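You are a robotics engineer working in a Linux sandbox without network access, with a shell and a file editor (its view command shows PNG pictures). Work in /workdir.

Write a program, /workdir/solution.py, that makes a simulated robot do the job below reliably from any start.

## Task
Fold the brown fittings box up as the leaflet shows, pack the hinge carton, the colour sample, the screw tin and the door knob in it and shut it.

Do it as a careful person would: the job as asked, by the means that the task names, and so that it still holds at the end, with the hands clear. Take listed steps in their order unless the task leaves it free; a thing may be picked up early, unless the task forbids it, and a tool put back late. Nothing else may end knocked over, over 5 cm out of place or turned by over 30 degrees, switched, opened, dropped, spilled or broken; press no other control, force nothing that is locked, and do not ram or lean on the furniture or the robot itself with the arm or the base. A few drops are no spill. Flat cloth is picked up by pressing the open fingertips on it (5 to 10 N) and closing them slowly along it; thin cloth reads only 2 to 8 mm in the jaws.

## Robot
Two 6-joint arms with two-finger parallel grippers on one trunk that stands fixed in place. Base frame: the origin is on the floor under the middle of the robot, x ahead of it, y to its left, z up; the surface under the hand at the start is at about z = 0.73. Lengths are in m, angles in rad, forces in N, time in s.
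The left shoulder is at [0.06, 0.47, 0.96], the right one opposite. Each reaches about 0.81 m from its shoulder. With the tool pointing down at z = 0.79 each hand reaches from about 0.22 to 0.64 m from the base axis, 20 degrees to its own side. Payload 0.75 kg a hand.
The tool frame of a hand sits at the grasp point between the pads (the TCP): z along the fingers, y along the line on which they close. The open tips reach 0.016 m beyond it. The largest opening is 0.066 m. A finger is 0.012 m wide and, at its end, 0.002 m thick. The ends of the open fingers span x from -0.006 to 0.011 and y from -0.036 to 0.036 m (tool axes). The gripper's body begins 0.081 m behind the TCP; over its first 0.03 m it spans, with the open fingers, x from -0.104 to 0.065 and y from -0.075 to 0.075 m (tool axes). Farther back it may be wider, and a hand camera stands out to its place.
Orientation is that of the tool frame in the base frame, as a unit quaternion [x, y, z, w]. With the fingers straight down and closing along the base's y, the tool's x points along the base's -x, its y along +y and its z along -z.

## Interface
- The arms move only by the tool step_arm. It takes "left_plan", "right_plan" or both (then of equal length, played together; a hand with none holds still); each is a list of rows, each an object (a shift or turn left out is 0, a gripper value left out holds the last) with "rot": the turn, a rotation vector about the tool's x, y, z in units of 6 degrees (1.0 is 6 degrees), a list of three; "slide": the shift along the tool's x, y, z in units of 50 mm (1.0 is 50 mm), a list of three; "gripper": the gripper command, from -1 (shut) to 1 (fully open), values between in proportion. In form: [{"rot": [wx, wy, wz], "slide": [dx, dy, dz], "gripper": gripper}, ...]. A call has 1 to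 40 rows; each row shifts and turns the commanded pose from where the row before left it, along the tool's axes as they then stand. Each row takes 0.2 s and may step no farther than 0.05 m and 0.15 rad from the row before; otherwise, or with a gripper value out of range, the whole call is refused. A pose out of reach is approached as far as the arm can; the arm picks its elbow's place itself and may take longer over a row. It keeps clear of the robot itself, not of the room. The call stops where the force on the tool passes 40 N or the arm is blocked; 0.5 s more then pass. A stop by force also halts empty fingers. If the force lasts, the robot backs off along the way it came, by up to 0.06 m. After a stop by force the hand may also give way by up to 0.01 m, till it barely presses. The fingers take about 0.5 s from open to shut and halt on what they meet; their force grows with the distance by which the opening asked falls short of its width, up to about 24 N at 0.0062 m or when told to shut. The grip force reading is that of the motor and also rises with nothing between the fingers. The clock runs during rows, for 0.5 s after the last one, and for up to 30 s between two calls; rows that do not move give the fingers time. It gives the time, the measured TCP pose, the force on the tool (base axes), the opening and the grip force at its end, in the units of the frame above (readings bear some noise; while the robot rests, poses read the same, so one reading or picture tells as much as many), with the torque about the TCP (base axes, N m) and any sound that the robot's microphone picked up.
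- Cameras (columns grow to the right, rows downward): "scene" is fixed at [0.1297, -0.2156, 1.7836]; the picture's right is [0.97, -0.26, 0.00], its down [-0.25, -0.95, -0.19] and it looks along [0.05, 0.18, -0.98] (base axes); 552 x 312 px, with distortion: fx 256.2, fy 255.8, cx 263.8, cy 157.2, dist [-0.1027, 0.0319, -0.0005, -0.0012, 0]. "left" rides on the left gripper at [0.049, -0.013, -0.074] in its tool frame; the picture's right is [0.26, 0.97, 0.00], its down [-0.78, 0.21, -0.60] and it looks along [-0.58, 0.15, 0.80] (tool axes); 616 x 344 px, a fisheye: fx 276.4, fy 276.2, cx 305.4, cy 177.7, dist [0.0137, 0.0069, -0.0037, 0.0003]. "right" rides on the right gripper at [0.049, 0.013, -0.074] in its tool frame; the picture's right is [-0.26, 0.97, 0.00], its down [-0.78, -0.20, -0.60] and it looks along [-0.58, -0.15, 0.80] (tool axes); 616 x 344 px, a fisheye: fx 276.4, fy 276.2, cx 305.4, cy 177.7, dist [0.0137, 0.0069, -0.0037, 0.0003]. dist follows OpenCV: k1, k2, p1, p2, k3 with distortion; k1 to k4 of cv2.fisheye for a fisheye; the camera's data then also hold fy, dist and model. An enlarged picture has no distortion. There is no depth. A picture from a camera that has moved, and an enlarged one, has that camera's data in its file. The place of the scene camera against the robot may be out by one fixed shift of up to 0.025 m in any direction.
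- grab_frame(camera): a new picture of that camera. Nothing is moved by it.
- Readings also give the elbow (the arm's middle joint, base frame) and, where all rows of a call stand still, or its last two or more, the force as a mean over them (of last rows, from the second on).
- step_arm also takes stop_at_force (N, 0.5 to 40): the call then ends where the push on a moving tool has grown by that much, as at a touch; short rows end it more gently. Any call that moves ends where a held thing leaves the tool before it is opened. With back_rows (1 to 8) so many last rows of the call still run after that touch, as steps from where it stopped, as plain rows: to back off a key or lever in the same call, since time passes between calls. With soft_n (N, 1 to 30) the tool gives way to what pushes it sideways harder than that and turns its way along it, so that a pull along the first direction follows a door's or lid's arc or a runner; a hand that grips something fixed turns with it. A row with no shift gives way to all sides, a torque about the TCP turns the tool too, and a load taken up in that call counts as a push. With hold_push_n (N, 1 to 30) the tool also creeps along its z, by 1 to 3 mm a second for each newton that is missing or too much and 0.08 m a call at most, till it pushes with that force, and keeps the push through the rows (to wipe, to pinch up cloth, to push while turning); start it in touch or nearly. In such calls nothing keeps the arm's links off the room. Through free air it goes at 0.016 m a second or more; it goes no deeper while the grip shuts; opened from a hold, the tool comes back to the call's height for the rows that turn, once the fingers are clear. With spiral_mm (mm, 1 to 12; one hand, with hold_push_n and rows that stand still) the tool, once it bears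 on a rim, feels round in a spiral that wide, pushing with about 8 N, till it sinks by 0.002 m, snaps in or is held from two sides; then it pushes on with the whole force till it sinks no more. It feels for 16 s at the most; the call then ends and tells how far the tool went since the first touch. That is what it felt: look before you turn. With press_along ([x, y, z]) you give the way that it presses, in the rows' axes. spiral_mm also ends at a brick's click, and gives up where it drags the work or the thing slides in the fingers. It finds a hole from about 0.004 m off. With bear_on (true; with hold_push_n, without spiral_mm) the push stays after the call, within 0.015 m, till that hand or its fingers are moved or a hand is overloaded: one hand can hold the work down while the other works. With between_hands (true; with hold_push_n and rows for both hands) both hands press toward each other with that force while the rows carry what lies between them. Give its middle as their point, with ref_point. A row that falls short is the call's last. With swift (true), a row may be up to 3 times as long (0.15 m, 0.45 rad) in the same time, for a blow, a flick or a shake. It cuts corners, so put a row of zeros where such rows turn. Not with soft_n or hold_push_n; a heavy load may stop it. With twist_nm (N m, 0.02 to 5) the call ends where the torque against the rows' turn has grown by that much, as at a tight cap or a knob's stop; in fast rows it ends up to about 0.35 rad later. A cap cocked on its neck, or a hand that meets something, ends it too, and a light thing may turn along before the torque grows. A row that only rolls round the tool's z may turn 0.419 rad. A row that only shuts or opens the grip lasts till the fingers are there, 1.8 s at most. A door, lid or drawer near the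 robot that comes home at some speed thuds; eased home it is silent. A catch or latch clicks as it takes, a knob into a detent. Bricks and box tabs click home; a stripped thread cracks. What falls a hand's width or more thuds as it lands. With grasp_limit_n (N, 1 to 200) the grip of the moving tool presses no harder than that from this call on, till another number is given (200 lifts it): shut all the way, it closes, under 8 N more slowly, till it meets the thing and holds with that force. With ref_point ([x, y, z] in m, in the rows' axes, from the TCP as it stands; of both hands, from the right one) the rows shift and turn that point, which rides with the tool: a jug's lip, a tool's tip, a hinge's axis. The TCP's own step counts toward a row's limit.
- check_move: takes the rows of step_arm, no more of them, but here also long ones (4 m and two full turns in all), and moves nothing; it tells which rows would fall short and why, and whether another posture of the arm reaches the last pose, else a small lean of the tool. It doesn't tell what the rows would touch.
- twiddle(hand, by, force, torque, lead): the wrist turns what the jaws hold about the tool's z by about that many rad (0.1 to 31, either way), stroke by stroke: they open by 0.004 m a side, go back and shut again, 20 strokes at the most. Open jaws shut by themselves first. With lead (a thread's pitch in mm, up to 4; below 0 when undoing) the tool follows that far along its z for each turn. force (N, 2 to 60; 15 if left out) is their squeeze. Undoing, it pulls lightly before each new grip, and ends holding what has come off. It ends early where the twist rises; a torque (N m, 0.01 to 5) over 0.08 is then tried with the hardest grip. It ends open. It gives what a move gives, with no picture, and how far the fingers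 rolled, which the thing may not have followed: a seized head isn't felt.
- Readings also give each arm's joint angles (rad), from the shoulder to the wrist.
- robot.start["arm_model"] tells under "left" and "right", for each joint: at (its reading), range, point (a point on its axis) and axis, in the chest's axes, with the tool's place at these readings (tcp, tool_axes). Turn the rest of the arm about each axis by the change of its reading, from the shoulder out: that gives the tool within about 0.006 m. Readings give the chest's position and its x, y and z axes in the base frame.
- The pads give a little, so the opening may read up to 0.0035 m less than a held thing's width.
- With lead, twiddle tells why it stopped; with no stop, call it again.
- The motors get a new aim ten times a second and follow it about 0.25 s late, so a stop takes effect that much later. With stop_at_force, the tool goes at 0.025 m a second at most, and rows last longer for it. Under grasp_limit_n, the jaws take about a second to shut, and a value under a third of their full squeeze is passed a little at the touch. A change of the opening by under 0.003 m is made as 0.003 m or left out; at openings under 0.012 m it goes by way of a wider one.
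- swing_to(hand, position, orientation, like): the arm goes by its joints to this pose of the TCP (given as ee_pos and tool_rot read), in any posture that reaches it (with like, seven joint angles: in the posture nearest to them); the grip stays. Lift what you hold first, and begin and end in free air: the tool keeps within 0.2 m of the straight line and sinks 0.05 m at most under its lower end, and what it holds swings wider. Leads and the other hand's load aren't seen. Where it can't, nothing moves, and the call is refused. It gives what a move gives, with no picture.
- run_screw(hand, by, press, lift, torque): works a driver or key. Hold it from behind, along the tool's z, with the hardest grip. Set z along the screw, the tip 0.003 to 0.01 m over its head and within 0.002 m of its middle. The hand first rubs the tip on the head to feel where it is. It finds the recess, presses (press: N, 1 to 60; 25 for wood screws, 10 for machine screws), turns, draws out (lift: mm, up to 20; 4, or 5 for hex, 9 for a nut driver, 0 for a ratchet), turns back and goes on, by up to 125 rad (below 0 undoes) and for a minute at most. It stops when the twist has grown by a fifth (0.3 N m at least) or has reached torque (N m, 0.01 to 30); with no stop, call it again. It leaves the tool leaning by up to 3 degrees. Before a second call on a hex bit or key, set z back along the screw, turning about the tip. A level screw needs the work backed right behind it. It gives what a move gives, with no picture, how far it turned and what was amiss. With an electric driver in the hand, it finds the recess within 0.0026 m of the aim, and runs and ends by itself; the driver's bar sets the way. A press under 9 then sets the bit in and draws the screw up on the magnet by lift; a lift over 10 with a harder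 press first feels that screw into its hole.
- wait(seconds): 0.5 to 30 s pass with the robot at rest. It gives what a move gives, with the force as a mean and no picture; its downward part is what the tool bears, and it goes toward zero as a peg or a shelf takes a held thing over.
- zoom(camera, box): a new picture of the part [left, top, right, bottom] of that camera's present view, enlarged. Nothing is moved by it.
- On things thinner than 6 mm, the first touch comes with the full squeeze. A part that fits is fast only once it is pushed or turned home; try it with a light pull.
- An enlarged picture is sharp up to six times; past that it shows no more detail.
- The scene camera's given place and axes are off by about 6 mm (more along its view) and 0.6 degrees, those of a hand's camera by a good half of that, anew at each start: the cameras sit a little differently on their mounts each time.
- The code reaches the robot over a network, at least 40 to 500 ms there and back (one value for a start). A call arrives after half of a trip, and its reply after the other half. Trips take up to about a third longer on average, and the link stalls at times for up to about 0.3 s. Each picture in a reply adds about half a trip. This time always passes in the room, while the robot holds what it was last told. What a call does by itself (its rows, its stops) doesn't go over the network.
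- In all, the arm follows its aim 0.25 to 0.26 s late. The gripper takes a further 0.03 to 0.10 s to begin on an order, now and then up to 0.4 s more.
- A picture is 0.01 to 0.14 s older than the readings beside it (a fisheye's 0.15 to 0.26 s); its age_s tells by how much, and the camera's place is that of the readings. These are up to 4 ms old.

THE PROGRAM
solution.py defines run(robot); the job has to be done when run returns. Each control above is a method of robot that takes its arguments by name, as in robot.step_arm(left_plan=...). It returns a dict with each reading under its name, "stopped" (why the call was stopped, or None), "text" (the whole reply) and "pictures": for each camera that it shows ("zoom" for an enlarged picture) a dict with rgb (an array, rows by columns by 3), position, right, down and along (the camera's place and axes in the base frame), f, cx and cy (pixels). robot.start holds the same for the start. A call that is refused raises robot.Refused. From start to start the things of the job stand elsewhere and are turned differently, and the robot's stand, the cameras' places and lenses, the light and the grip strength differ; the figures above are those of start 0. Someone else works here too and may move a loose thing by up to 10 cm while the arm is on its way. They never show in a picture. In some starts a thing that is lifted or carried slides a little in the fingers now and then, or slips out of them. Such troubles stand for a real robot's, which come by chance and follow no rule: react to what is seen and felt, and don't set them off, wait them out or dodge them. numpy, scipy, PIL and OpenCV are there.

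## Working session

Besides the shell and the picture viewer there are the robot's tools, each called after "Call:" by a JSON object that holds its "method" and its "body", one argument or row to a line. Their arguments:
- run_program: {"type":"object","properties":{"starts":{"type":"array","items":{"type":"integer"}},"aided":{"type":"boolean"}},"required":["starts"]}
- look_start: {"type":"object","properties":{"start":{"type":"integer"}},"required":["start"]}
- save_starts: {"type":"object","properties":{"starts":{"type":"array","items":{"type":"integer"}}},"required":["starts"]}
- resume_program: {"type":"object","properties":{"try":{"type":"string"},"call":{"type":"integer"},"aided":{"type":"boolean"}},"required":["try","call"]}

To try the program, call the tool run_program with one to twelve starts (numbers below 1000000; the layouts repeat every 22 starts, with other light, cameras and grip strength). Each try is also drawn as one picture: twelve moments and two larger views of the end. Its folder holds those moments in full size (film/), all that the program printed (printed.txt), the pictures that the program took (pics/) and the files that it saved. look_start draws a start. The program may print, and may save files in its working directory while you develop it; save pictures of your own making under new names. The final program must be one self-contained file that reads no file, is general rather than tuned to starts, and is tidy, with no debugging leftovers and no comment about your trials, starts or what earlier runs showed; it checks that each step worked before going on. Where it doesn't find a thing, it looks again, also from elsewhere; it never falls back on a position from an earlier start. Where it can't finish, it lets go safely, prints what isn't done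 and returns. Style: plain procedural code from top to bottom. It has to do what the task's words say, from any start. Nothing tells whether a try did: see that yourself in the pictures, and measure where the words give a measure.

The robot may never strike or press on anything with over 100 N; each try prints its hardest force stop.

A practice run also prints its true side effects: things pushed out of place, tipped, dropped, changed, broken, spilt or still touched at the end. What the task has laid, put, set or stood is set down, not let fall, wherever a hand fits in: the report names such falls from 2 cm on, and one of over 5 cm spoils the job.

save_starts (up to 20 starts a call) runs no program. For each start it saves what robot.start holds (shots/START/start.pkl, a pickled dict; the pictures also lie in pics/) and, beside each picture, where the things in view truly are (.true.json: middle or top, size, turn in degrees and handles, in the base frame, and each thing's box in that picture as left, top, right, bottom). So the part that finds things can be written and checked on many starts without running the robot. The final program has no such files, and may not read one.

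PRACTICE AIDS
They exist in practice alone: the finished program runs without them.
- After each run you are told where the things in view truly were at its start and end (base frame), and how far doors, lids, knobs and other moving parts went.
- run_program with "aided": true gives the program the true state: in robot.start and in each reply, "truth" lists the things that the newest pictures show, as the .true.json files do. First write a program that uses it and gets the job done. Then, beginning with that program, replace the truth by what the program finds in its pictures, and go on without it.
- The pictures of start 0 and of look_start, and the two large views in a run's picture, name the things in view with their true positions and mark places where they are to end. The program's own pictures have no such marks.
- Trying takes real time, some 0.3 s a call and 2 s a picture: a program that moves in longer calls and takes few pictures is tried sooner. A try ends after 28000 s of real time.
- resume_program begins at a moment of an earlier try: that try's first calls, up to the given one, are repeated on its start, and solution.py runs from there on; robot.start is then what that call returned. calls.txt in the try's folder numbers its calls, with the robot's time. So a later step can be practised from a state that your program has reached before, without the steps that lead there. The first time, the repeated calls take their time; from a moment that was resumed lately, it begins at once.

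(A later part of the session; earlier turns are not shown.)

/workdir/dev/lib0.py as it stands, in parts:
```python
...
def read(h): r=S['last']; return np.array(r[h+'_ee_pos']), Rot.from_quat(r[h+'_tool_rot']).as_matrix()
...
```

```bash
cd /workdir; cat src/3_sight.py; cat dev/debug.py dev/t3.py; cat lg.sh
```

```text
# ---------------------------------------------------------------- pictures

def project(picture, points):
    """The pixels at which points of the base frame appear."""
    x, y, z = np.moveaxis((points - picture["position"]) @ picture["axes"], -1, 0)
    k = picture["dist"]
    if picture["model"] == "fisheye":
        radius = np.hypot(x, y) + 1e-9
        t = np.arctan2(radius, z)
        scale = t * (1 + k[0] * t ** 2 + k[1] * t ** 4 + k[2] * t ** 6 + k[3] * t ** 8) / radius
        scale = np.where(t < 1.15, scale, 1e3)
    else:
        squared = (x * x + y * y) / (z * z)
        scale = (1 + k[0] * squared + k[1] * squared ** 2 + k[4] * squared ** 3) / z
    return np.stack([picture["cx"] + picture["f"] * x * scale, picture["cy"] + picture["fy"] * y * scale], -1)


def sampled(image, pixels, outside=0.0):
    pixels = np.clip(pixels, -100, 2000).astype(np.float32)
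    return cv2.remap(image, pixels[..., 0], pixels[..., 1], cv2.INTER_LINEAR, borderValue=(outside,) * 3)


def given_camera(data):
    """Place and axes of a camera as the robot gives them."""
    left, _, right = np.linalg.svd(np.column_stack([data["right"], data["down"], data["along"]]))
    return Pose(np.array(data["position"]) * 1000, left @ right)


def hand_camera(hand, q, offsets, mount):
    tool = forward(hand, q + offsets)
    return Pose(tool.p + tool.R @ mount.p, tool.R @ mount.R)


def arm_spheres(hand, q, width, fingers_only=False):
    """Centres and radii of spheres that cover an arm."""
    _, (start, _, elbow, wrist, _, _), tool = links(hand, q)
    parts = [(0, sign * (width / 2 + y), z, radius) for sign in (1, -1) for y, z, radius in (
        (2, 10, 7), (5, -2, 12), (9, -18, 18), (15, -40, 27), (28, -62, 30))]
    spheres = []
    if not fingers_only:
        spheres += [(*centre, 65) for centre in (start - 70 * UP, *np.linspace(start, elbow, 6))]
        spheres += [(*centre, 45) for centre in np.linspace(elbow, wrist, 9)]
        parts += [(0, 0, -160, 50), (0, -40, -95, 50), (0, 40, -95, 50), (-85, 0, -115, 45), (50, 0, -85, 42)]
    return np.array(spheres + [(*(tool.p + tool.R @ part[:3]), part[3]) for part in parts])


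def behind_robot(picture, points):
    """Which of the points the arms or their stand hide from the camera."""
    eye = picture["position"]
    ray, centres = unit(points - eye), picture["spheres"][:, :3] - eye
    along = ray @ centres.T
    arms = np.any((dot(centres, centres) - along ** 2 < picture["spheres"][:, 3] ** 2) & (along > 0), axis=-1)
    return arms | (eye[0] < STAND[0]) & (np.cross(STAND - eye, ray)[..., 1] > 0)


def as_picture(camera, data):
    """A picture with its calibrated camera, and with how brown and how light each pixel is."""
    colour = cv2.GaussianBlur(data["rgb"].astype(np.float32), (0, 0), 0.8)
    red, green, blue = cv2.split(colour)
    spheres = [arm_spheres(hand, joints(hand) + ARM[hand]["offsets"], opening(hand), hand == camera) for hand in HANDS]
    picture = {"camera": camera, "colour": colour, "spheres": np.vstack(spheres),
               "brown": (red - green) / (red + green + 8) + 0.4 * (green - blue) / (green + blue + 8),
               "light": np.log(colour.mean(2) + 8), "model": data.get("model"), "dist": data.get("dist", np.zeros(5)),
               "f": data["f"], "fy": data.get("fy", data["f"]), "cx": data["cx"], "cy": data["cy"]}
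    picture["dark"] = (picture["light"] < np.percentile(picture["light"], 80) - 0.7).astype(np.float32)
    if camera == "scene":
        given, error = given_camera(data), CAMERA[camera]["error"]
        picture.update(position=given.p + error[:3], axes=rotation(error[3:]) @ given.R)
    else:
        place = hand_camera(camera, joints(camera), ARM[camera]["offsets"], CAMERA[camera]["mount"])
        picture.update(position=place.p, axes=place.R, joints=joints(camera))
    return picture


def take(camera):
    return as_picture(camera, call("grab_frame", camera=camera)["pictures"][camera])


def zoom_on(points, margin):
    """The part of the scene camera's view that holds the points, enlarged."""
    scene = as_picture("scene", ROBOT["link"].start["pictures"]["scene"])
    pixels = project(scene, np.vstack([points + margin * level(heading) for heading in range(0, 360, 45)]))
    size = np.array(scene["light"].shape[::-1])
    extent = size * min(1, max(np.ptp(pixels, axis=0) / size))
    corner = np.clip((pixels.min(0) + pixels.max(0) - extent) / 2, 0, size - extent)
    reply = call("zoom", camera="scene", box=[*corner.tolist(), *(corner + extent).tolist()])
    return as_picture("scene", reply["pictures"]["zoom"])


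def plane_grid(middle, radius, cell):
    """Level points round a middle: columns run along x and rows along y."""
    span = np.arange(-int(radius / cell), int(radius / cell) + 1) * cell
    return middle + np.stack([*np.meshgrid(span, span), np.zeros((len(span), len(span)))], -1)


def shadow_mask(picture, polygons, middle, radius, cell):
    """What the polygons cover of the plane grid, as the camera sees them."""
    eye, half = picture["position"], int(radius / cell)
    mask = np.zeros((2 * half + 1, 2 * half + 1), np.uint8)
    for polygon in polygons:
        cast = eye + (polygon - eye) * ((middle[2] - eye[2]) / (polygon[:, 2:] - eye[2]))
        cv2.fillPoly(mask, [np.round(((cast - middle)[:, :2] / cell + half) * 16).astype(np.int32)], 1, shift=4)
    return mask


def grown(mask, cells):
    return cv2.dilate(mask, cv2.getStructuringElement(cv2.MORPH_ELLIPSE, (2 * int(cells) + 1,) * 2))


def mean_under(image, mask):
    """The mean of the image under the mask, for every place of the mask's middle."""
    return cv2.filter2D(image, -1, mask.astype(np.float32) / mask.sum(), borderType=cv2.BORDER_CONSTANT)


# ---------------------------------------------------------------- following the box

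def flat_map():
    """The number of the panel, from 1, at each millimetre of the flat blank."""
    labels = np.zeros((720, 320), np.uint8)
    for number, panel in enumerate(PANELS.values(), 1):
        cv2.fillPoly(labels, [np.round((panel.outline + (160, 360)) * 16).astype(np.int32)], number, shift=4)
    return labels


FLAT_MAP = flat_map()


def panel_at(flat):
    cell = np.round(np.clip(flat[..., :2] + (160, 360), 0, (319, 719))).astype(int)
    return FLAT_MAP[cell[..., 1], cell[..., 0]].astype(int) - 1


def rim_samples():
    """Points along each panel's rim on both faces, with the way outward, the face and the panel's number."""
    samples = []
    for number, panel in enumerate(PANELS.values()):
        corners = np.insert(panel.outline, 2, CARD / 2, axis=1)
        following = np.roll(corners, -1, axis=0)
        sense = np.sign(np.cross(corners, following)[:, 2].sum())
        for a, b in zip(corners, following):
            count = int(length(b - a) / 6) if length(b - a) > 12 else 0
            for i, face in itertools.product(range(count), (1, -1)):
                samples.append((*(a + (b - a) * (i + 0.5) / count + face * UP * CARD / 2),
                                *np.cross(unit(b - a), UP) * sense, face, number))
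    samples = np.array(samples)
    return samples[:, :3], samples[:, 3:6], samples[:, 6], samples[:, 7].astype(int)


RIM_POINT, RIM_OUTWARD, RIM_FACE, RIM_PANEL = rim_samples()
RIM_CUT = panel_at(RIM_POINT + 3.5 * RIM_OUTWARD) < 0


def first_hits(rotations, shifts, eye, points):
    """For rays from the eye through points: the first panel met, and how far along, as a share of the way."""
    start = np.einsum("kji,kj->ki", rotations, eye - shifts)
    ray = (points - eye) @ rotations
    share = (CARD / 2 - start[:, 2:]) / np.where(np.abs(ray[..., 2]) < 1e-6, 1e-6, ray[..., 2])
    met = panel_at(start[:, None] + share[..., None] * ray) == np.arange(len(NAMES))[:, None]
    share = np.where(met & (share > 0), share, np.inf)
    return share.argmin(0), share.min(0)


def visible_edges(picture, box, names):
    """The rim samples of these panels that should show as edges in the picture."""
    frames = panel_frames(box["angles"])
    rotations, shifts = (np.array(part) for part in zip(*frames.values()))
    eye = to_box(picture["position"], box)
    chosen = np.isin(RIM_PANEL, [NAMES.index(name) for name in names])
    panel = RIM_PANEL[chosen]
    point = np.einsum("nij,nj->ni", rotations[panel], RIM_POINT[chosen]) + shifts[panel]
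    outward = np.einsum("nij,nj->ni", rotations[panel], RIM_OUTWARD[chosen])
    face = rotations[panel][:, :, 2] * RIM_FACE[chosen, None]
    ray, tangent = unit(point - eye), np.cross(outward, face)
    contour = (dot(face, ray) < 0) != (dot(outward, ray) < 0)
    ridge = (dot(face, ray) < 0) & (dot(outward, ray) < -0.3) & RIM_CUT[chosen]
    away = unit(np.cross(tangent, ray))
    away *= np.sign(dot(away, outward + face))[:, None]
    behind, depth = first_hits(rotations, shifts, eye, point + 2.5 * away)
    gap = np.abs(dot(point - shifts[behind], rotations[behind][:, :, 2]) - CARD / 2)
    free = contour & np.isinf(depth)
    shown = free | contour & (depth > 1) & (gap > 4) | ridge & (depth > 1)
    shown &= (1 - first_hits(rotations, shifts, eye, point)[1]) * length(point - eye) < 3
    pixel, aside, along = (project(picture, from_box(point + step, box)) for step in (0, away, tangent))
    normal = unit(along - pixel)[:, ::-1] * (1, -1)
    scale = dot(aside - pixel, normal)
    shown &= np.all((pixel > 3) & (pixel < np.array(picture["light"].shape[::-1]) - 4), axis=1)
    shown &= ~behind_robot(picture, from_box(point, box))
    edges = {"panel": panel, "point": point, "away": away, "pixel": pixel, "free": free, "scale": np.abs(scale),
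             "normal": normal * np.sign(scale)[:, None], "weight": np.minimum(1, length(along - pixel))}
    return {key: value[shown] for key, value in edges.items()}


def edge_strength(picture, edges, reach):
    """How much the picture looks like each edge, at half pixels up to the reach to both sides of it.

    Against the room an edge is where the card's colour ends, against other card where the light changes.
    Also tells where there is no card, and where dark parts of the robot may be in the way.
    """
    offsets = np.arange(-reach - 2, reach + 2.1, 0.5)
    pixels = edges["pixel"][:, None] + offsets[:, None] * edges["normal"][:, None]
    colours = CAMERA[picture["camera"]]
    card = (sampled(picture["brown"], pixels) - colours["table"]) / (colours["card"] - colours["table"])
    light = sampled(picture["light"], pixels)
    dark = ((sampled(picture["dark"], pixels, 1) > 0.3) & (card < 0.6)).astype(np.uint8)
    hidden = cv2.dilate(dark, np.ones((1, 13), np.uint8))[:, 4:-4] > 0
    card = np.clip(card, -0.3, 1.5)
    inside, outside = card[:, :-8], card[:, 8:]
    shading = np.abs(light[:, :-8] - light[:, 8:]) / 0.35 * (np.minimum(inside, outside) > 0.5)
    strength = np.where(edges["free"][:, None], (inside - outside) * (outside < 0.7), shading)
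    return strength * ~hidden, (inside < 0.4) & ~hidden, hidden


def agreement(pictures, box, names, play=0):
    """The evidence for the panels' edges being within the play of where the model has them, and how much was seen."""
    evidence = seen = 0.0
    reach = 6 if play else 1
    astray = np.maximum(0, np.abs(np.arange(-reach, reach + 0.1, 0.5)) - 1)
    for picture in pictures:
        edges = visible_edges(picture, box, names)
        if len(edges["point"]):
            strength, bare, hidden = edge_strength(picture, edges, reach)
            near = np.clip(1 - astray / (1e-6 + play * edges["scale"][:, None]), 0, 1)
            weight = edges["weight"] * ~(hidden * near).any(1) * np.where(edges["free"], 1, 0.6)
            evidence += weight @ ((np.clip(strength, 0, 1) * near).max(1) - 0.3 - 0.4 * (bare | (near < 0.5)).all(1))
            seen += weight.sum()
    return evidence, seen


def edge_equations(picture, box, names, creases, reach):
    """The pixels by which edges lie off the model, and how these follow the box, its creases and the camera."""
    edges = visible_edges(picture, box, names)
    if not len(edges["point"]):
        return np.zeros((0, 9 + len(creases))), np.zeros(0), np.zeros(0)
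    strength = edge_strength(picture, edges, reach)[0]
    rows, best = np.arange(len(strength)), np.clip(strength.argmax(1), 1, strength.shape[1] - 2)
    before, peak, after = (strength[rows, best + i] for i in (-1, 0, 1))
    fine = np.clip((before - after) / np.minimum(before - 2 * peak + after, -1e-6) / 2, -1, 1)
    found = (peak > 0.35) & (peak >= np.maximum(before, after)) & (np.minimum(before, after) > 0)
    if reach > 4:
        found &= edges["free"]
    point, away, frames = edges["point"], edges["away"], panel_frames(box["angles"])
    outward = away @ box_axes(box).T
    columns = [outward[:, 0], outward[:, 1], np.cross(from_box(point, box) - box["centre"], outward)[:, 2] / 57.3]
    for name in creases:
        R, shift = frames[name]
        pivot, axis = R @ (PANELS[name].crease + UP * CARD / 2) + shift, R @ np.cross(PANELS[name].outward, UP)
        carried = np.isin(edges["panel"], [NAMES.index(other_name) for other_name in carried_by(name)])
        columns.append(carried * dot(np.cross(axis, point - pivot), away) / 57.3)
    columns += [*-outward.T, *np.cross(outward, from_box(point, box) - picture["position"]).T / 57.3]
    spread = np.hypot(0.5 + reach / 8, 0.5 * edges["scale"])
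    slopes = np.column_stack(columns) * (edges["scale"] / spread)[:, None]
    weight = edges["weight"] * np.where(edges["free"], 1, 0.3) / 3
    return slopes[found], (((best + fine) / 2 - reach) / spread)[found], weight[found]


def fit_model(pictures, box, names, creases, reaches, box_play, camera_play):
    """Shifts the box, its creases and the cameras, each within its play, till the edges match the pictures.

    Returns the inverse of the covariance of these changes.
    """
    shared = 3 + len(creases)
    play = np.array([*box_play, *creases.values(), *np.repeat(camera_play, 3).tolist() * len(pictures)], float)
    total = np.zeros(len(play))
    for reach in reaches:
        parts = [edge_equations(picture, box, names, creases, reach) for picture in pictures]
        slopes = np.vstack([np.hstack([part[0][:, :shared], np.kron(np.eye(len(parts))[i], part[0][:, shared:])])
                            for i, part in enumerate(parts)])
        misses, weight = (np.concatenate([part[i] for part in parts]) for i in (1, 2))
        change = np.zeros(len(play))
        for _ in range(5):
            trust = weight / (1 + (misses - slopes @ change) ** 2)
            information = slopes.T @ (slopes * trust[:, None]) + np.diag(play ** -2)
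            change = np.linalg.solve(information, slopes.T @ (trust * misses) - total / play ** 2)
        total += change
        box.update(centre=box["centre"] + (*change[:2], 0), heading=box["heading"] + change[2])
        box["angles"] = {**box["angles"], **{name: box["angles"][name] + c for name, c in zip(creases, change[3:])}}
        for picture, shift in zip(pictures, change[shared:].reshape(-1, 6)):
< truncated lines 278-308 >
...ure["dark"], pixels, 1) < 0.3) & ~behind_robot(picture, grid)
    mask = shadow_mask(picture, outlines(box), box["centre"], 380, 4)
    card, table = brown[clear & (mask > 0)], brown[clear & (grown(mask, 10) > mask)]
    if min(len(card), len(table)) < 100 or np.median(card) - np.median(table) < 0.06:
        raise RuntimeError("the flat box is not to be seen")
    CAMERA[picture["camera"]].update(card=np.median(card), table=np.median(table))


def matches(pictures, box, names):
    evidence, seen = agreement(pictures, box, names)
    return seen > 15 and evidence > 0.2 * seen


def scan_creases(pictures, box, ranges, names):
    """Sets a group of creases to the angles, within their ranges, that the pictures bear out best."""
    spacing = 2 if len(ranges) == 1 else 4
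    options = [{**box["angles"], **dict(zip(ranges, angles))}
               for angles in itertools.product(*(np.arange(low, high + 1, spacing) for low, high in ranges.values()))]
    box["angles"] = max(options, key=lambda angles: agreement(pictures, {**box, "angles": angles}, names, 8)[0])


def fitted(pictures, box, names):
    box = dict(box)
    fit_model(pictures, box, names, {}, (14, 8, 5, 3), (10, 10, 3), (0.3, 0.05))
    return box


def find_again(pictures, ranges, names):
    """The box as it is found when it has moved, whatever the angles of its creases are within their ranges."""
    boxes = []
    for share in np.linspace(0, 1, 7 if ranges else 1):
        angles = {name: low + share * (high - low) for name, (low, high) in ranges.items()}
        box = search_box(pictures[0], {**BOX, "angles": {**BOX["angles"], **angles}}, 130, range(-44, 45, 4))
        boxes.append(fitted([dict(picture) for picture in pictures], box, names))
    return fitted(pictures, max(boxes, key=lambda box: agreement(pictures, box, names)[0]), names)


def look(*groups, hands=HANDS):
    """Brings BOX up to date. Each group gives creases that have been worked, with the range that each may be in."""
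    pictures = [zoom_on(np.vstack(outlines(BOX)), 25)] + [take(hand) for hand in hands if not aim(hand).force.any()]
    unsure = [{name for crease in group for name in carried_by(crease)} for group in groups]
    sure = [name for name in NAMES if not any(name in names for names in unsure)]
    box = fitted(pictures, BOX, sure)
    if not matches(pictures, box, sure):
        pictures[0] = zoom_on(np.vstack(outlines(BOX)), 130)
        box = find_again(pictures, groups[0] if groups else {}, sure)
    for i, group in enumerate(groups):
        scan_creases(pictures, box, group, unsure[i].difference(*unsure[i + 1:]))
    loose = carried_by("back wall") if is_tray() else NAMES[1:]
    bent = {name: 3 for name in loose if abs(box["angles"][name]) > 3}
    fit_model(pictures, box, NAMES, bent, (3, 2, 2), (2, 2, 1), (0.7, 0.15))
    if not matches(pictures, box, NAMES):
        raise RuntimeError("the box is not to be seen")
    BOX.update(box)



# ================================================================ development only
import pickle, os, sys, time, traceback, base64, zlib
np.set_printoptions(precision=1, suppress=True, linewidth=200)
LOG = open('log.txt', 'w'); DEV = {'n': 0, 'truth': {}, 'rec': 0, 'dry': False, 'cheat': False}
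def log(*a): print(*a, file=LOG); LOG.flush()
class Link:
    def __init__(s, r): s.r = r; s.start = r.start; s.Refused = r.Refused; note(r.start)
    def __getattr__(s, k):
        def call(**kw):
            r = getattr(s.r, k)(**kw); DEV['n'] += 1; note(r)
            if k != 'step_arm' and 'heard' in r['text']: log('   !! heard in', k)
            if k == 'step_arm':
                extra = [l for l in r['text'].split('\n') if 'out of reach' in l or not l.startswith(('left', 'right', 'chest', 'time_s', 'stops so far'))]
                if extra and 'left the tool' not in str(extra): log('   !!', DEV['n'], re.sub(r'\(the readings.*|; the commanded.*|the force on the tool passed its limit', '', str(extra))[:90], *([[f.name + ':%d' % f.lineno for f in traceback.extract_stack()[:-1] if f.name not in ('move', 'g', 'call')][-2:], *[(box_axes().T @ r[h + '_wrist_force']).round() for h in HANDS]] if r['stopped'] or 'out of reach' in r['text'] else []))
            return r
        return call
def note(r):
    DEV['t'] = r.get('time_s', DEV.get('t', 0))
    for t in r.get('truth', []):
        n = t['name'].replace('brown fittings box', '').strip() or 'box'
        DEV['truth'][n] = dict(t, n=DEV['n'])
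def true_box(fresh=4):
    T = DEV['truth']
    if 'box' not in T: return None
    b = T['box']; heading = b['yaw'] - 90; c = np.array([*b['centre'][:2], 0.73]) * 1000
    m = np.sign(sin(heading)); ang = {}
    for n, t in T.items():
        if 'now' in t and t['n'] >= DEV['n'] - fresh:
            n = n.replace('lid wing', 'wing').replace('lid flap', 'flap').replace('left', 'far' if m > 0 else 'near').replace('right', 'near' if m > 0 else 'far')
            ang[n] = t['now']
    return {'centre': c, 'heading': heading, 'angles': ang}
def short(n): return ''.join(w[0] for w in n.split()) if ' ' in n else n
def compare(tag, names=()):
    t = true_box(); s = '#%d t%.0f %s box %.0f %.0f %.1f' % (DEV['n'], DEV['t'], tag, *BOX['centre'][:2], BOX['heading'])
    if t:
        s += ' err %.1f %.1f %.1f ' % (*(BOX['centre'] - t['centre'])[:2], wrapped(BOX['heading'] - t['heading']))
        s += ' '.join('%s=%.0f(%.1f)' % (short(n), BOX['angles'][n], a) for n, a in t['angles'].items() if n in names or abs(a - BOX['angles'][n]) > 4)
    else: s += ' ' + ' '.join('%s=%.0f' % (short(n), BOX['angles'][n]) for n in names)
    log(s); return t
def snapshot(): return dict(ARM=ARM, CAMERA=CAMERA, BOX=BOX, PLACES=PLACES, truth=DEV['truth'], n=DEV['n'], clicks=ROBOT['clicks'], scene={k: v for k, v in ROBOT['link'].start['pictures']['scene'].items() if k != 'rgb'})
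def plain(x):
    if isinstance(x, Pose): return ('Pose', tuple(x))
    if isinstance(x, Place): return tuple(x)
    if isinstance(x, dict): return {k: plain(v) for k, v in x.items()}
    return x
def unplain(x):
    if isinstance(x, tuple) and len(x) == 2 and isinstance(x[0], str) and x[0] == 'Pose': return Pose(*x[1])
    if isinstance(x, dict): return {k: unplain(v) for k, v in x.items()}
    return x
def mark(tag):
    report(tag)
    if DEV['dry']: return
    pickle.dump(plain(snapshot()), open('state_%s.pkl' % tag, 'wb')); log('MARK', tag, 'call', DEV['n'], 't%.0f' % DEV['t'])
def load_state(st):
    st = unplain(st)
    for k in ('ARM', 'CAMERA', 'BOX', 'PLACES'): globals()[k].clear(); globals()[k].update(st[k])
    PLACES.update({n: Place(*(*p, ITEMS[n].size)[:3]) for n, p in PLACES.items()})
    DEV.update(truth=st['truth'], n=st['n']); return st
def restore(robot):
    def off(st): return sum(np.abs(st['ARM'][h]['q'] - st['ARM'][h]['offsets'] - np.array(robot.start[h + '_joint angles'])[[0, 1, 3, 4, 5, 6]]).sum() for h in HANDS)
    st = load_state(min((pickle.loads(base64.b64decode(s)) for s in STATES), key=off)); log('state', st['n']); ROBOT.update(link=robot, reading=robot.start, clicks=st['clicks'])
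    robot.start = dict(robot.start, pictures={'scene': dict(st['scene'], rgb=np.zeros((312, 552, 3), np.uint8))})
    if DEV['dry']: move({h: [aim(h)] for h in HANDS})
def rep(tag, h, part=TIP):
    if DEV['dry']: return
    a = aim(h); p = whereabouts(h, part)
    log('  ', tag, h[0], 'tip', p, 'err', p - to_box(a.p + a.R @ part), 'F', (box_axes().T @ reading(h, 'wrist_force')).round(), 'w %.1f' % opening(h))
_as_picture = as_picture; RAW = []
def as_picture(camera, data):
    p = _as_picture(camera, data)
    if data is not ROBOT['link'].start['pictures']['scene']: RAW.append((camera, data, {k: v for k, v in ROBOT['reading'].items() if 'joint' in k or 'width' in k}))
    del RAW[:-6]; return p
def record(kind, before, count, **more):
    DEV['rec'] += 1
    pics = [(c, dict(d, rgb=cv2.imencode('.png', d['rgb'])[1].tobytes()), r) for c, d, r in RAW[-count:]]
    pickle.dump(dict(state=before, pics=pics, truth=true_box(), things=dict(DEV['truth']), **more), open('rec_%03d_%s.pkl' % (DEV['rec'], kind), 'wb'))
def frozen(): return pickle.loads(pickle.dumps(plain(snapshot())))
_look = look
def look(*groups, hands=HANDS):
    names = [n for g in groups for n in g]
    if DEV['dry']:
        BOX['angles'] = {**BOX['angles'], **{n: DRY[n].pop(0) if len(DRY[n]) > 1 else DRY[n][0] for n in names}}; return
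    before = frozen(); RAW.clear()
    try: _look(*groups, hands=hands)
    except RuntimeError as e:
        log('   look failed', e)
        if not DEV['cheat']: record('look', before, 6, groups=groups); raise
    record('look', before, 6, groups=groups); t = compare('look', names)
    if DEV['cheat'] and t:
        BOX['angles'] = {**BOX['angles'], **t['angles']}
        if length(BOX['centre'] - t['centre']) > 10 or abs(wrapped(BOX['heading'] - t['heading'])) > 2.5: BOX.update(centre=t['centre'], heading=t['heading']); log('   (pose from truth)')
_sighting = sighting
def sighting(hand, first):
    before = frozen(); s = _sighting(hand, first); record('calib', before, 1)
    if s is None: log('   no sighting', hand)
    return s
_spot_item = spot_item
def spot_item(picture, name, middle, radius, fallen=False):
    before = frozen(); ok = _spot_item(picture, name, middle, radius, fallen); t = DEV['truth'].get(name)
    if picture is not DEV.get('pic'): record('item', before, 1, name=name, middle=middle, radius=radius); DEV['pic'] = picture
    if ok: log('   spot', name, picture['camera'], PLACES[name][0][:2], *(('err', PLACES[name][0][:2] - np.array(t['centre'][:2]) * 1000, round(wrapped(PLACES[name][1] - t['yaw'], 180)) * (not is_round(PLACES[name].size))) if t else ()), *([PLACES[name].size, t and t['centre'][2]] if fallen else []))
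    return ok
# ---- design-time clearance model
BODY = np.array([[-30, 30, -75, 75, -111, -81], [-35, 35, -35, 35, -200, -111], [-120, -30, -24, 24, -145, -85], [30, 68, -33, 33, -105, -70], [-28, 28, -63, 63, -81, -50]], float)
GRID = np.vstack([np.stack(np.meshgrid(*[np.linspace(b[2 * i], b[2 * i + 1], 4) for i in range(3)]), -1).reshape(-1, 3) for b in BODY[:4]])
def hand_points(w): return np.vstack([GRID, [[x * (6 + 22 * t), s * (w / 2 + o * (2 + 28 * t)), 16 - 71 * t] for t in np.linspace(0, 1, 5) for s in (1, -1) for x in (1, -1) for o in (0, 1)]])
def watch():
    pts = {h: aim(h).p + hand_points(aim(h).width) @ aim(h).R.T for h in HANDS}; best = 1e9
    for h, o in (HANDS, HANDS[::-1]):
        L = (pts[h] - aim(o).p) @ aim(o).R; d = np.maximum(BODY[None, :, 0::2] - L[:, None], L[:, None] - BODY[None, :, 1::2])
        best = min(best, (length(np.maximum(d, 0)) + np.minimum(d.max(2), 0)).min())
    out = {'hands': best}
    for h in HANDS:
        q = ARM[h]['q']; n = h[0]
        out[n + 'table'] = pts[h][:256, 2].min() - TABLE; out[n + 'plat'] = np.maximum(pts[h][:, 0] - 160, pts[h][:, 2] - 830).min()
        out[n + 'reach'] = 606 - length(to_wrist(h, aim(h))); out[n + 'q4'] = abs(q[4]) * 50
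        out.update({n + 'lim%d' % j: 100 * min(q[j] - JOINT_RANGE[j, 0], JOINT_RANGE[j, 1] - q[j]) for j in range(6)})
        if BOX: DEV.setdefault('low', []).append(to_box(pts[h][pts[h][:, 2] < TABLE + 35]))
    m = DEV.setdefault('min', {})
    for k, v in out.items(): m[k] = min(m.get(k, 1e9), v)
def report(tag):
    if DEV['dry']: log('==', tag, {k: round(v) for k, v in DEV.pop('min', {}).items() if v < 18}, 'rows', DEV.pop('rows', 0))
_move = move
def move(ways, pace=35, turning=8, closing=30, still=0, **options):
    if not DEV['dry']: return _move(ways, pace, turning, closing, still, **options)
    rows = {h: in_rows(aim(h), way, pace, turning, closing) for h, way in ways.items()}; n = max(map(len, rows.values()))
    for i in range(n):
        for h, poses in rows.items():
            pose = poses[min(i, len(poses) - 1)]; q = inverse(h, pose, ARM[h]['q'])
            if np.abs(q - ARM[h]['q']).max() > 0.35: log('   jump', h, q - ARM[h]['q'], [f.name + ':%d' % f.lineno for f in traceback.extract_stack()[-3:-1]], i, n, to_box(pose.p).round(), round(length(to_wrist(h, pose))))
            ARM[h].update(q=q, aim=pose)
        watch()
    DEV['rows'] = DEV.get('rows', 0) + n + still + 3
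    ROBOT['reading'] = {h + k: v for h in HANDS for k, v in (('_joint angles', np.insert(ARM[h]['q'] - ARM[h]['offsets'], 2, 0)), ('_grip_width', max(aim(h).width, DEV.get('held', 2)) / 1000), ('_wrist_force', np.zeros(3)), ('_grasp_force', 10))}
_wait = wait
def wait(seconds):
    if not DEV['dry']: _wait(seconds)
def run(robot):
    try: trial(robot if DEV['dry'] else Link(robot))
    except Exception: log(traceback.format_exc()[-900:])
    log('END t%.0f calls %d cpu %.0f' % (DEV.get('t', 0), DEV['n'], time.process_time()))

def traced(name, tag=None):
    f = globals()[name]
    def g(*a, **k):
        label = name + ''.join('_%s' % str(x).replace(' ', '') for x in a if isinstance(x, (int, str)) and x not in HANDS)
        if not DEV['dry']:
            DEV['marks'] = DEV.get('marks', 0) + 1; pickle.dump(plain(snapshot()), open('state_%d.pkl' % DEV['n'], 'wb')); log('>>', label, 'call', DEV['n'], 't%.0f' % DEV['t'])
        return f(*a, **k)
    globals()[name] = g
for _n in ('park', 'lay_flat', 'retrieve', 'drag_blank', 'fold_side', 'fold_ear', 'bend_wall_top', 'raise_front', 'roll_front_over', 'press_tabs_home', 'raise_back', 'carry_box', 'fold_wing', 'fold_flap', 'pack', 'shut_lid'): traced(_n)
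_print = print
def print(*a, **k):
    if 'file' not in k and __name__ != 'solution_offline' and 'link' in ROBOT and not DEV['dry']: _print('PRINT', str(a[0])[:60], file=LOG); LOG.flush()
    _print(*a, **k)
def peek(tag, names, h=None, part=TIP):
    if DEV['dry'] or 'truth' not in ROBOT['link'].start: return
    ROBOT['link'].grab_frame(camera='scene'); t = true_box(0)
    log('   peek', tag, *['%s=%.0f' % (short(n), t['angles'][n]) for n in names if t and n in t['angles']], *(('tip', whereabouts(h, part)) if h else ()))
def trial(robot):
    final_run(robot)
#!/bin/bash
# usage: lg.sh [number of runs] [grep -v pattern]   one line per step
cd /workdir; date +%H:%M; for d in $(ls -d runs/*|tail -${1:-1}); do echo "## $d"; grep -v -E "${2:-zzzz}" $d/log.txt | python3 -c "
import sys,re
out=[];box=''
for l in sys.stdin:
    l=l.strip()
    m=re.match(r'#(\d+) t\d+ \w+ box (\S+ \S+ \S+) (err (\S+) (\S+) (\S+))? ?(.*)',l)
    if m:
        e=[float(x) for x in m.groups()[3:6]] if m[3] else [0,0,0]
        if 'ref' not in globals(): ref=e
        bad=' BOXERR%s'%e if max(abs(e[0]-ref[0]),abs(e[1]-ref[1]))>3.5 or abs(e[2]-ref[2])>1.5 else ''
        l=('| '+m[7] if m[7] else '')+bad
        if out and re.match('>> (drag|carry)',out[-1]): l+=' @'+m[2]
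    l=re.sub(r'spot (\w+ \w+) (\w)\w+ \[.*?\] err \[ *(\S+) +(\S+)\] (\S+)',r'(\2 \3 \4 \5)',l).replace('.)',')').replace('. ',' ').replace('peek held','held').replace(' call ',' ')
    if l.startswith(('>>','END','Trace','File')) or not out: out.append(l)
    elif l: out[-1]+=' '+l
print('\n'.join(x[:${3:-330}] for x in out))"; done
```

```bash
cd /workdir; cat src/[0-9]*.py > solution.py; python3 -c "import ast;ast.parse(open('solution.py').read())"; awk 'length>120' solution.py | wc -l; grep -n "log(" solution.py | grep -v np.log; cp solution.py /tmp/clean_090.py; rm -rf /tmp/src_1925; cp -r src /tmp/src_1925; python3 -m pyflakes solution.py 2>&1 | head
```

```text
0
python3.13: No module named pyflakes
```

Call:
{"method": "run_program", "body": {
  "starts": [152,153,154,155,156,157,158,159,160,161,162,163]
}}

```text
start 152: the program ran to its end; ended at 1206 s after 570 calls; force stops 0; side effects: none; picture: runs/090_start152/film.png
truly, at the start (base frame, m): brown fittings box middle [0.449, 0.007, 0.731], turned -163.0 degrees; hinge carton middle [0.446, -0.473, 0.741], turned 98.0 degrees; brown fittings box inside top [0.449, 0.006, 0.733], turned -163.0 degrees; colour sample middle [0.29, -0.229, 0.739], turned 146.0 degrees; screw tin middle [0.319, 0.297, 0.74], turned -141.0 degrees; door knob middle [0.407, 0.303, 0.741], turned 1.0 degrees; brown fittings box right back ear middle [0.37, -0.134, 0.731], turned to 0.0 degrees (shut 90.0, open 0.0); brown fittings box right lid wing middle [0.412, -0.237, 0.731], turned to 0.0 degrees (shut 90.0, open 0.0); brown fittings box lid middle [0.513, -0.202, 0.731], turned to 0.0 degrees (shut 90.0, open 0.0); brown fittings box back wall middle [0.482, -0.1, 0.731], turned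 to -0.0 degrees (shut 90.0, open 0.0); brown fittings box right side middle [0.337, -0.027, 0.731], turned to 0.0 degrees (shut 90.0, open 0.0); brown fittings box right front ear middle [0.304, 0.081, 0.731], turned to -0.0 degrees (shut 90.0, open 0.0); brown fittings box wall top middle [0.407, 0.142, 0.731], turned to -0.0 degrees (shut 90.0, open 0.0); brown fittings box inner wall middle [0.399, 0.169, 0.731], turned to -0.0 degrees (shut 90.0, open 0.0); brown fittings box front wall middle [0.416, 0.115, 0.731], turned to -0.0 degrees (shut 90.0, open 0.0); brown fittings box lid flap middle [0.543, -0.3, 0.731], turned to 0.0 degrees (shut 90.0, open 0.0)
truly, at the end (base frame, m): brown fittings box wall top middle [0.386, 0.127, 0.783], turned to 86.0 degrees (shut 90.0, open 0.0); brown fittings box back wall middle [0.395, -0.044, 0.757], turned to 87.7 degrees (shut 90.0, open 0.0); brown fittings box front wall middle [0.386, 0.13, 0.757], turned to 89.5 degrees (shut 90.0, open 0.0); brown fittings box right back ear middle [0.332, -0.043, 0.757], turned to 89.5 degrees (shut 90.0, open 0.0); brown fittings box inner wall middle [0.386, 0.123, 0.758], turned to 93.2 degrees (shut 90.0, open 0.0); brown fittings box lid flap middle [0.386, 0.119, 0.755], turned to 85.1 degrees (shut 90.0, open 0.0); brown fittings box lid middle [0.391, 0.037, 0.779], turned to 94.6 degrees (shut 90.0, open 0.0); brown fittings box right lid wing middle [0.305, 0.034, 0.759], turned to 94.1 degrees (shut 90.0, open 0.0); brown fittings box right side middle [0.299, 0.039, 0.757], turned to 89.9 degrees (shut 90.0, open 0.0); brown fittings box left lid wing middle [0.476, 0.044, 0.759], turned to 95.6 degrees (shut 90.0, open 0.0); brown fittings box left side middle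 [0.481, 0.049, 0.757], turned to 90.6 degrees (shut 90.0, open 0.0); leaflet middle [0.722, 0.104, 0.863], turned -92.0 degrees; concealed hinge middle [0.326, -0.615, 0.752], turned -90.0 degrees; concealed hinge middle [0.446, -0.615, 0.752], turned -90.0 degrees; hinge holder middle [0.383, -0.615, 0.742], turned -90.0 degrees
truly, parts that move: brown fittings box right back ear turns from 90 (shut) to 0 (open) degrees: 0 at the start, -37.2 to 149.6 on the way, 89.5 at the end; brown fittings box right lid wing turns from 90 (shut) to 0 (open) degrees: 0 at the start, 0 to 159.8 on the way, 94.1 at the end; brown fittings box lid turns from 90 (shut) to 0 (open) degrees: 0 at the start, -11.5 to 94.6 on the way, 94.6 at the end; brown fittings box back wall turns from 90 (shut) to 0 (open) degrees: -0 at the start, -0.3 to 90.5 on the way, 87.7 at the end; brown fittings box right side turns from 90 (shut) to 0 (open) degrees: 0 at the start, 0 to 149 on the way, 89.9 at the end; brown fittings box right front ear turns from 90 (shut) to 0 (open) degrees: -0 at the start, -37.2 to 150.3 on the way, 89.6 at the end; brown fittings box wall top turns from 90 (shut) to 0 (open) degrees: -0 at the start, -0 to 97.9 on the way, 86 at the end; brown fittings box inner wall turns from 90 (shut) to 0 (open) degrees: -0 at the start, -0 to 107.5 on the way, 93.2 at the end

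start 153: the program ran to its end; ended at 1102 s after 567 calls; force stops 0; side effects: none; picture: runs/090_start153/film.png
truly, at the start (base frame, m): brown fittings box middle [0.427, -0.13, 0.731], turned 11.0 degrees; hinge carton middle [0.299, -0.424, 0.741], turned 60.0 degrees; brown fittings box inside top [0.427, -0.128, 0.733], turned 11.0 degrees; colour sample middle [0.492, -0.596, 0.739], turned 87.0 degrees; screw tin middle [0.382, 0.292, 0.74], turned -176.0 degrees; door knob middle [0.24, 0.009, 0.741], turned 127.0 degrees; brown fittings box left back ear middle [0.291, -0.042, 0.731], turned to 0.0 degrees (shut 90.0, open 0.0); brown fittings box left lid wing middle [0.28, 0.068, 0.731], turned to 0.0 degrees (shut 90.0, open 0.0); brown fittings box back wall middle [0.405, -0.019, 0.731], turned to -0.0 degrees (shut 90.0, open 0.0); brown fittings box left side middle [0.312, -0.152, 0.731], turned to 0.0 degrees (shut 90.0, open 0.0); brown fittings box inner wall middle [0.459, -0.296, 0.731], turned to -0.0 degrees (shut 90.0, open 0.0); brown fittings box left front ear middle [0.334, -0.262, 0.731], turned to -0.0 degrees (shut 90.0, open 0.0); brown fittings box lid middle [0.385, 0.086, 0.731], turned to 0.0 degrees (shut 90.0, open 0.0); brown fittings box wall top middle [0.454, -0.268, 0.731], turned to -0.0 degrees (shut 90.0, open 0.0); brown fittings box front wall middle [0.448, -0.24, 0.731], turned to -0.0 degrees (shut 90.0, open 0.0); brown fittings box lid flap middle [0.365, 0.186, 0.731], turned to 0.0 degrees (shut 90.0, open 0.0)
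truly, at the end (base frame, m): brown fittings box middle [0.402, -0.058, 0.731], turned 0.0 degrees; brown fittings box inside top [0.402, -0.056, 0.733], turned 0.0 degrees; brown fittings box wall top middle [0.402, -0.142, 0.783], turned to 86.4 degrees (shut 90.0, open 0.0); brown fittings box front wall middle [0.402, -0.145, 0.757], turned to 89.4 degrees (shut 90.0, open 0.0); brown fittings box back wall middle [0.402, 0.03, 0.757], turned to 87.7 degrees (shut 90.0, open 0.0); brown fittings box inner wall middle [0.402, -0.138, 0.758], turned to 92.8 degrees (shut 90.0, open 0.0); brown fittings box left front ear middle [0.34, -0.141, 0.757], turned to 89.6 degrees (shut 90.0, open 0.0); brown fittings box lid flap middle [0.402, -0.133, 0.755], turned to 85.3 degrees (shut 90.0, open 0.0); brown fittings box lid middle [0.402, -0.051, 0.779], turned to 94.5 degrees (shut 90.0, open 0.0); brown fittings box left lid wing middle [0.317, -0.053, 0.759], turned to 95.4 degrees (shut 90.0, open 0.0); brown fittings box left side middle [0.311, -0.058, 0.757], turned to 90.0 degrees (shut 90.0, open 0.0); brown fittings box right lid wing middle [0.486, -0.054, 0.76], turned to 99.3 degrees (shut 90.0, open 0.0); brown fittings box right side middle [0.494, -0.058, 0.757], turned to 89.9 degrees (shut 90.0, open 0.0); leaflet middle [0.71, -0.174, 0.863], turned -103.0 degrees; concealed hinge middle [0.325, -0.715, 0.752], turned -90.0 degrees; concealed hinge middle [0.445, -0.715, 0.752], turned -90.0 degrees
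truly, parts that move: brown fittings box left back ear turns from 90 (shut) to 0 (open) degrees: 0 at the start, -49.8 to 150.4 on the way, 89.5 at the end; brown fittings box left lid wing turns from 90 (shut) to 0 (open) degrees: 0 at the start, -0.9 to 159.7 on the way, 95.4 at the end; brown fittings box back wall turns from 90 (shut) to 0 (open) degrees: -0 at the start, -0.8 to 90.5 on the way, 87.7 at the end; brown fittings box left side turns from 90 (shut) to 0 (open) degrees: 0 at the start, 0 to 152.1 on the way, 90 at the end; brown fittings box inner wall turns from 90 (shut) to 0 (open) degrees: -0 at the start, -0 to 108.3 on the way, 92.8 at the end; brown fittings box left front ear turns from 90 (shut) to 0 (open) degrees: -0 at the start, -49.8 to 148.8 on the way, 89.6 at the end; brown fittings box lid turns from 90 (shut) to 0 (open) degrees: 0 at the start, -11.3 to 94.5 on the way, 94.5 at the end; brown fittings box wall top turns from 90 (shut) to 0 (open) degrees: -0 at the start, -0 to 97.7 on the way, 86.4 at the end

start 154: the program ran to its end; ended at 1330 s after 547 calls; force stops 0; side effects: none; picture: runs/090_start154/film.png
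truly, at the start (base frame, m): brown fittings box middle [0.362, 0.109, 0.731], turned 170.0 degrees; hinge carton middle [0.382, -0.343, 0.741], turned -161.0 degrees; brown fittings box inside top [0.362, 0.107, 0.733], turned 170.0 degrees; colour sample middle [0.26, -0.364, 0.739], turned -144.0 degrees; screw tin middle [0.542, 0.311, 0.74], turned -99.0 degrees; door knob middle [0.316, 0.372, 0.741], turned 147.0 degrees; brown fittings box lid middle [0.326, -0.107, 0.731], turned to 0.0 degrees (shut 90.0, open 0.0); brown fittings box back wall middle [0.344, -0.002, 0.731], turned to -0.0 degrees (shut 90.0, open 0.0); brown fittings box left lid wing middle [0.431, -0.128, 0.731], turned to 0.0 degrees (shut 90.0, open 0.0); brown fittings box right lid wing middle [0.22, -0.093, 0.731], turned to 0.0 degrees (shut 90.0, open 0.0); brown fittings box lid flap middle [0.309, -0.208, 0.731], turned to 0.0 degrees (shut 90.0, open 0.0); brown fittings box left back ear middle [0.459, -0.021, 0.731], turned to 0.0 degrees (shut 90.0, open 0.0); brown fittings box front wall middle [0.381, 0.22, 0.731], turned to -0.0 degrees (shut 90.0, open 0.0); brown fittings box wall top middle [0.386, 0.248, 0.731], turned to -0.0 degrees (shut 90.0, open 0.0); brown fittings box inner wall middle [0.391, 0.276, 0.731], turned to -0.0 degrees (shut 90.0, open 0.0); brown fittings box right front ear middle [0.266, 0.239, 0.731], turned to -0.0 degrees (shut 90.0, open 0.0)
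truly, at the end (base frame, m): brown fittings box wall top middle [0.386, 0.137, 0.783], turned to 84.4 degrees (shut 90.0, open 0.0); brown fittings box back wall middle [0.396, -0.034, 0.757], turned to 87.7 degrees (shut 90.0, open 0.0); brown fittings box front wall middle [0.386, 0.141, 0.757], turned to 89.5 degrees (shut 90.0, open 0.0); brown fittings box inner wall middle [0.386, 0.134, 0.758], turned to 94.7 degrees (shut 90.0, open 0.0); brown fittings box right front ear middle [0.324, 0.134, 0.757], turned to 89.6 degrees (shut 90.0, open 0.0); brown fittings box lid flap middle [0.387, 0.129, 0.755], turned to 85.1 degrees (shut 90.0, open 0.0); brown fittings box lid middle [0.391, 0.047, 0.779], turned to 94.6 degrees (shut 90.0, open 0.0); brown fittings box right lid wing middle [0.306, 0.045, 0.759], turned to 94.5 degrees (shut 90.0, open 0.0); brown fittings box right side middle [0.3, 0.049, 0.757], turned to 90.0 degrees (shut 90.0, open 0.0); brown fittings box left lid wing middle [0.476, 0.054, 0.759], turned to 96.0 degrees (shut 90.0, open 0.0); brown fittings box left side middle [0.482, 0.059, 0.757], turned to 91.4 degrees (shut 90.0, open 0.0); leaflet middle [0.678, -0.014, 0.863], turned -86.0 degrees; concealed hinge middle [0.396, -0.565, 0.752], turned -90.0 degrees; hinge holder middle [0.333, -0.565, 0.742], turned -90.0 degrees; concealed hinge middle [0.276, -0.565, 0.752], turned -90.0 degrees
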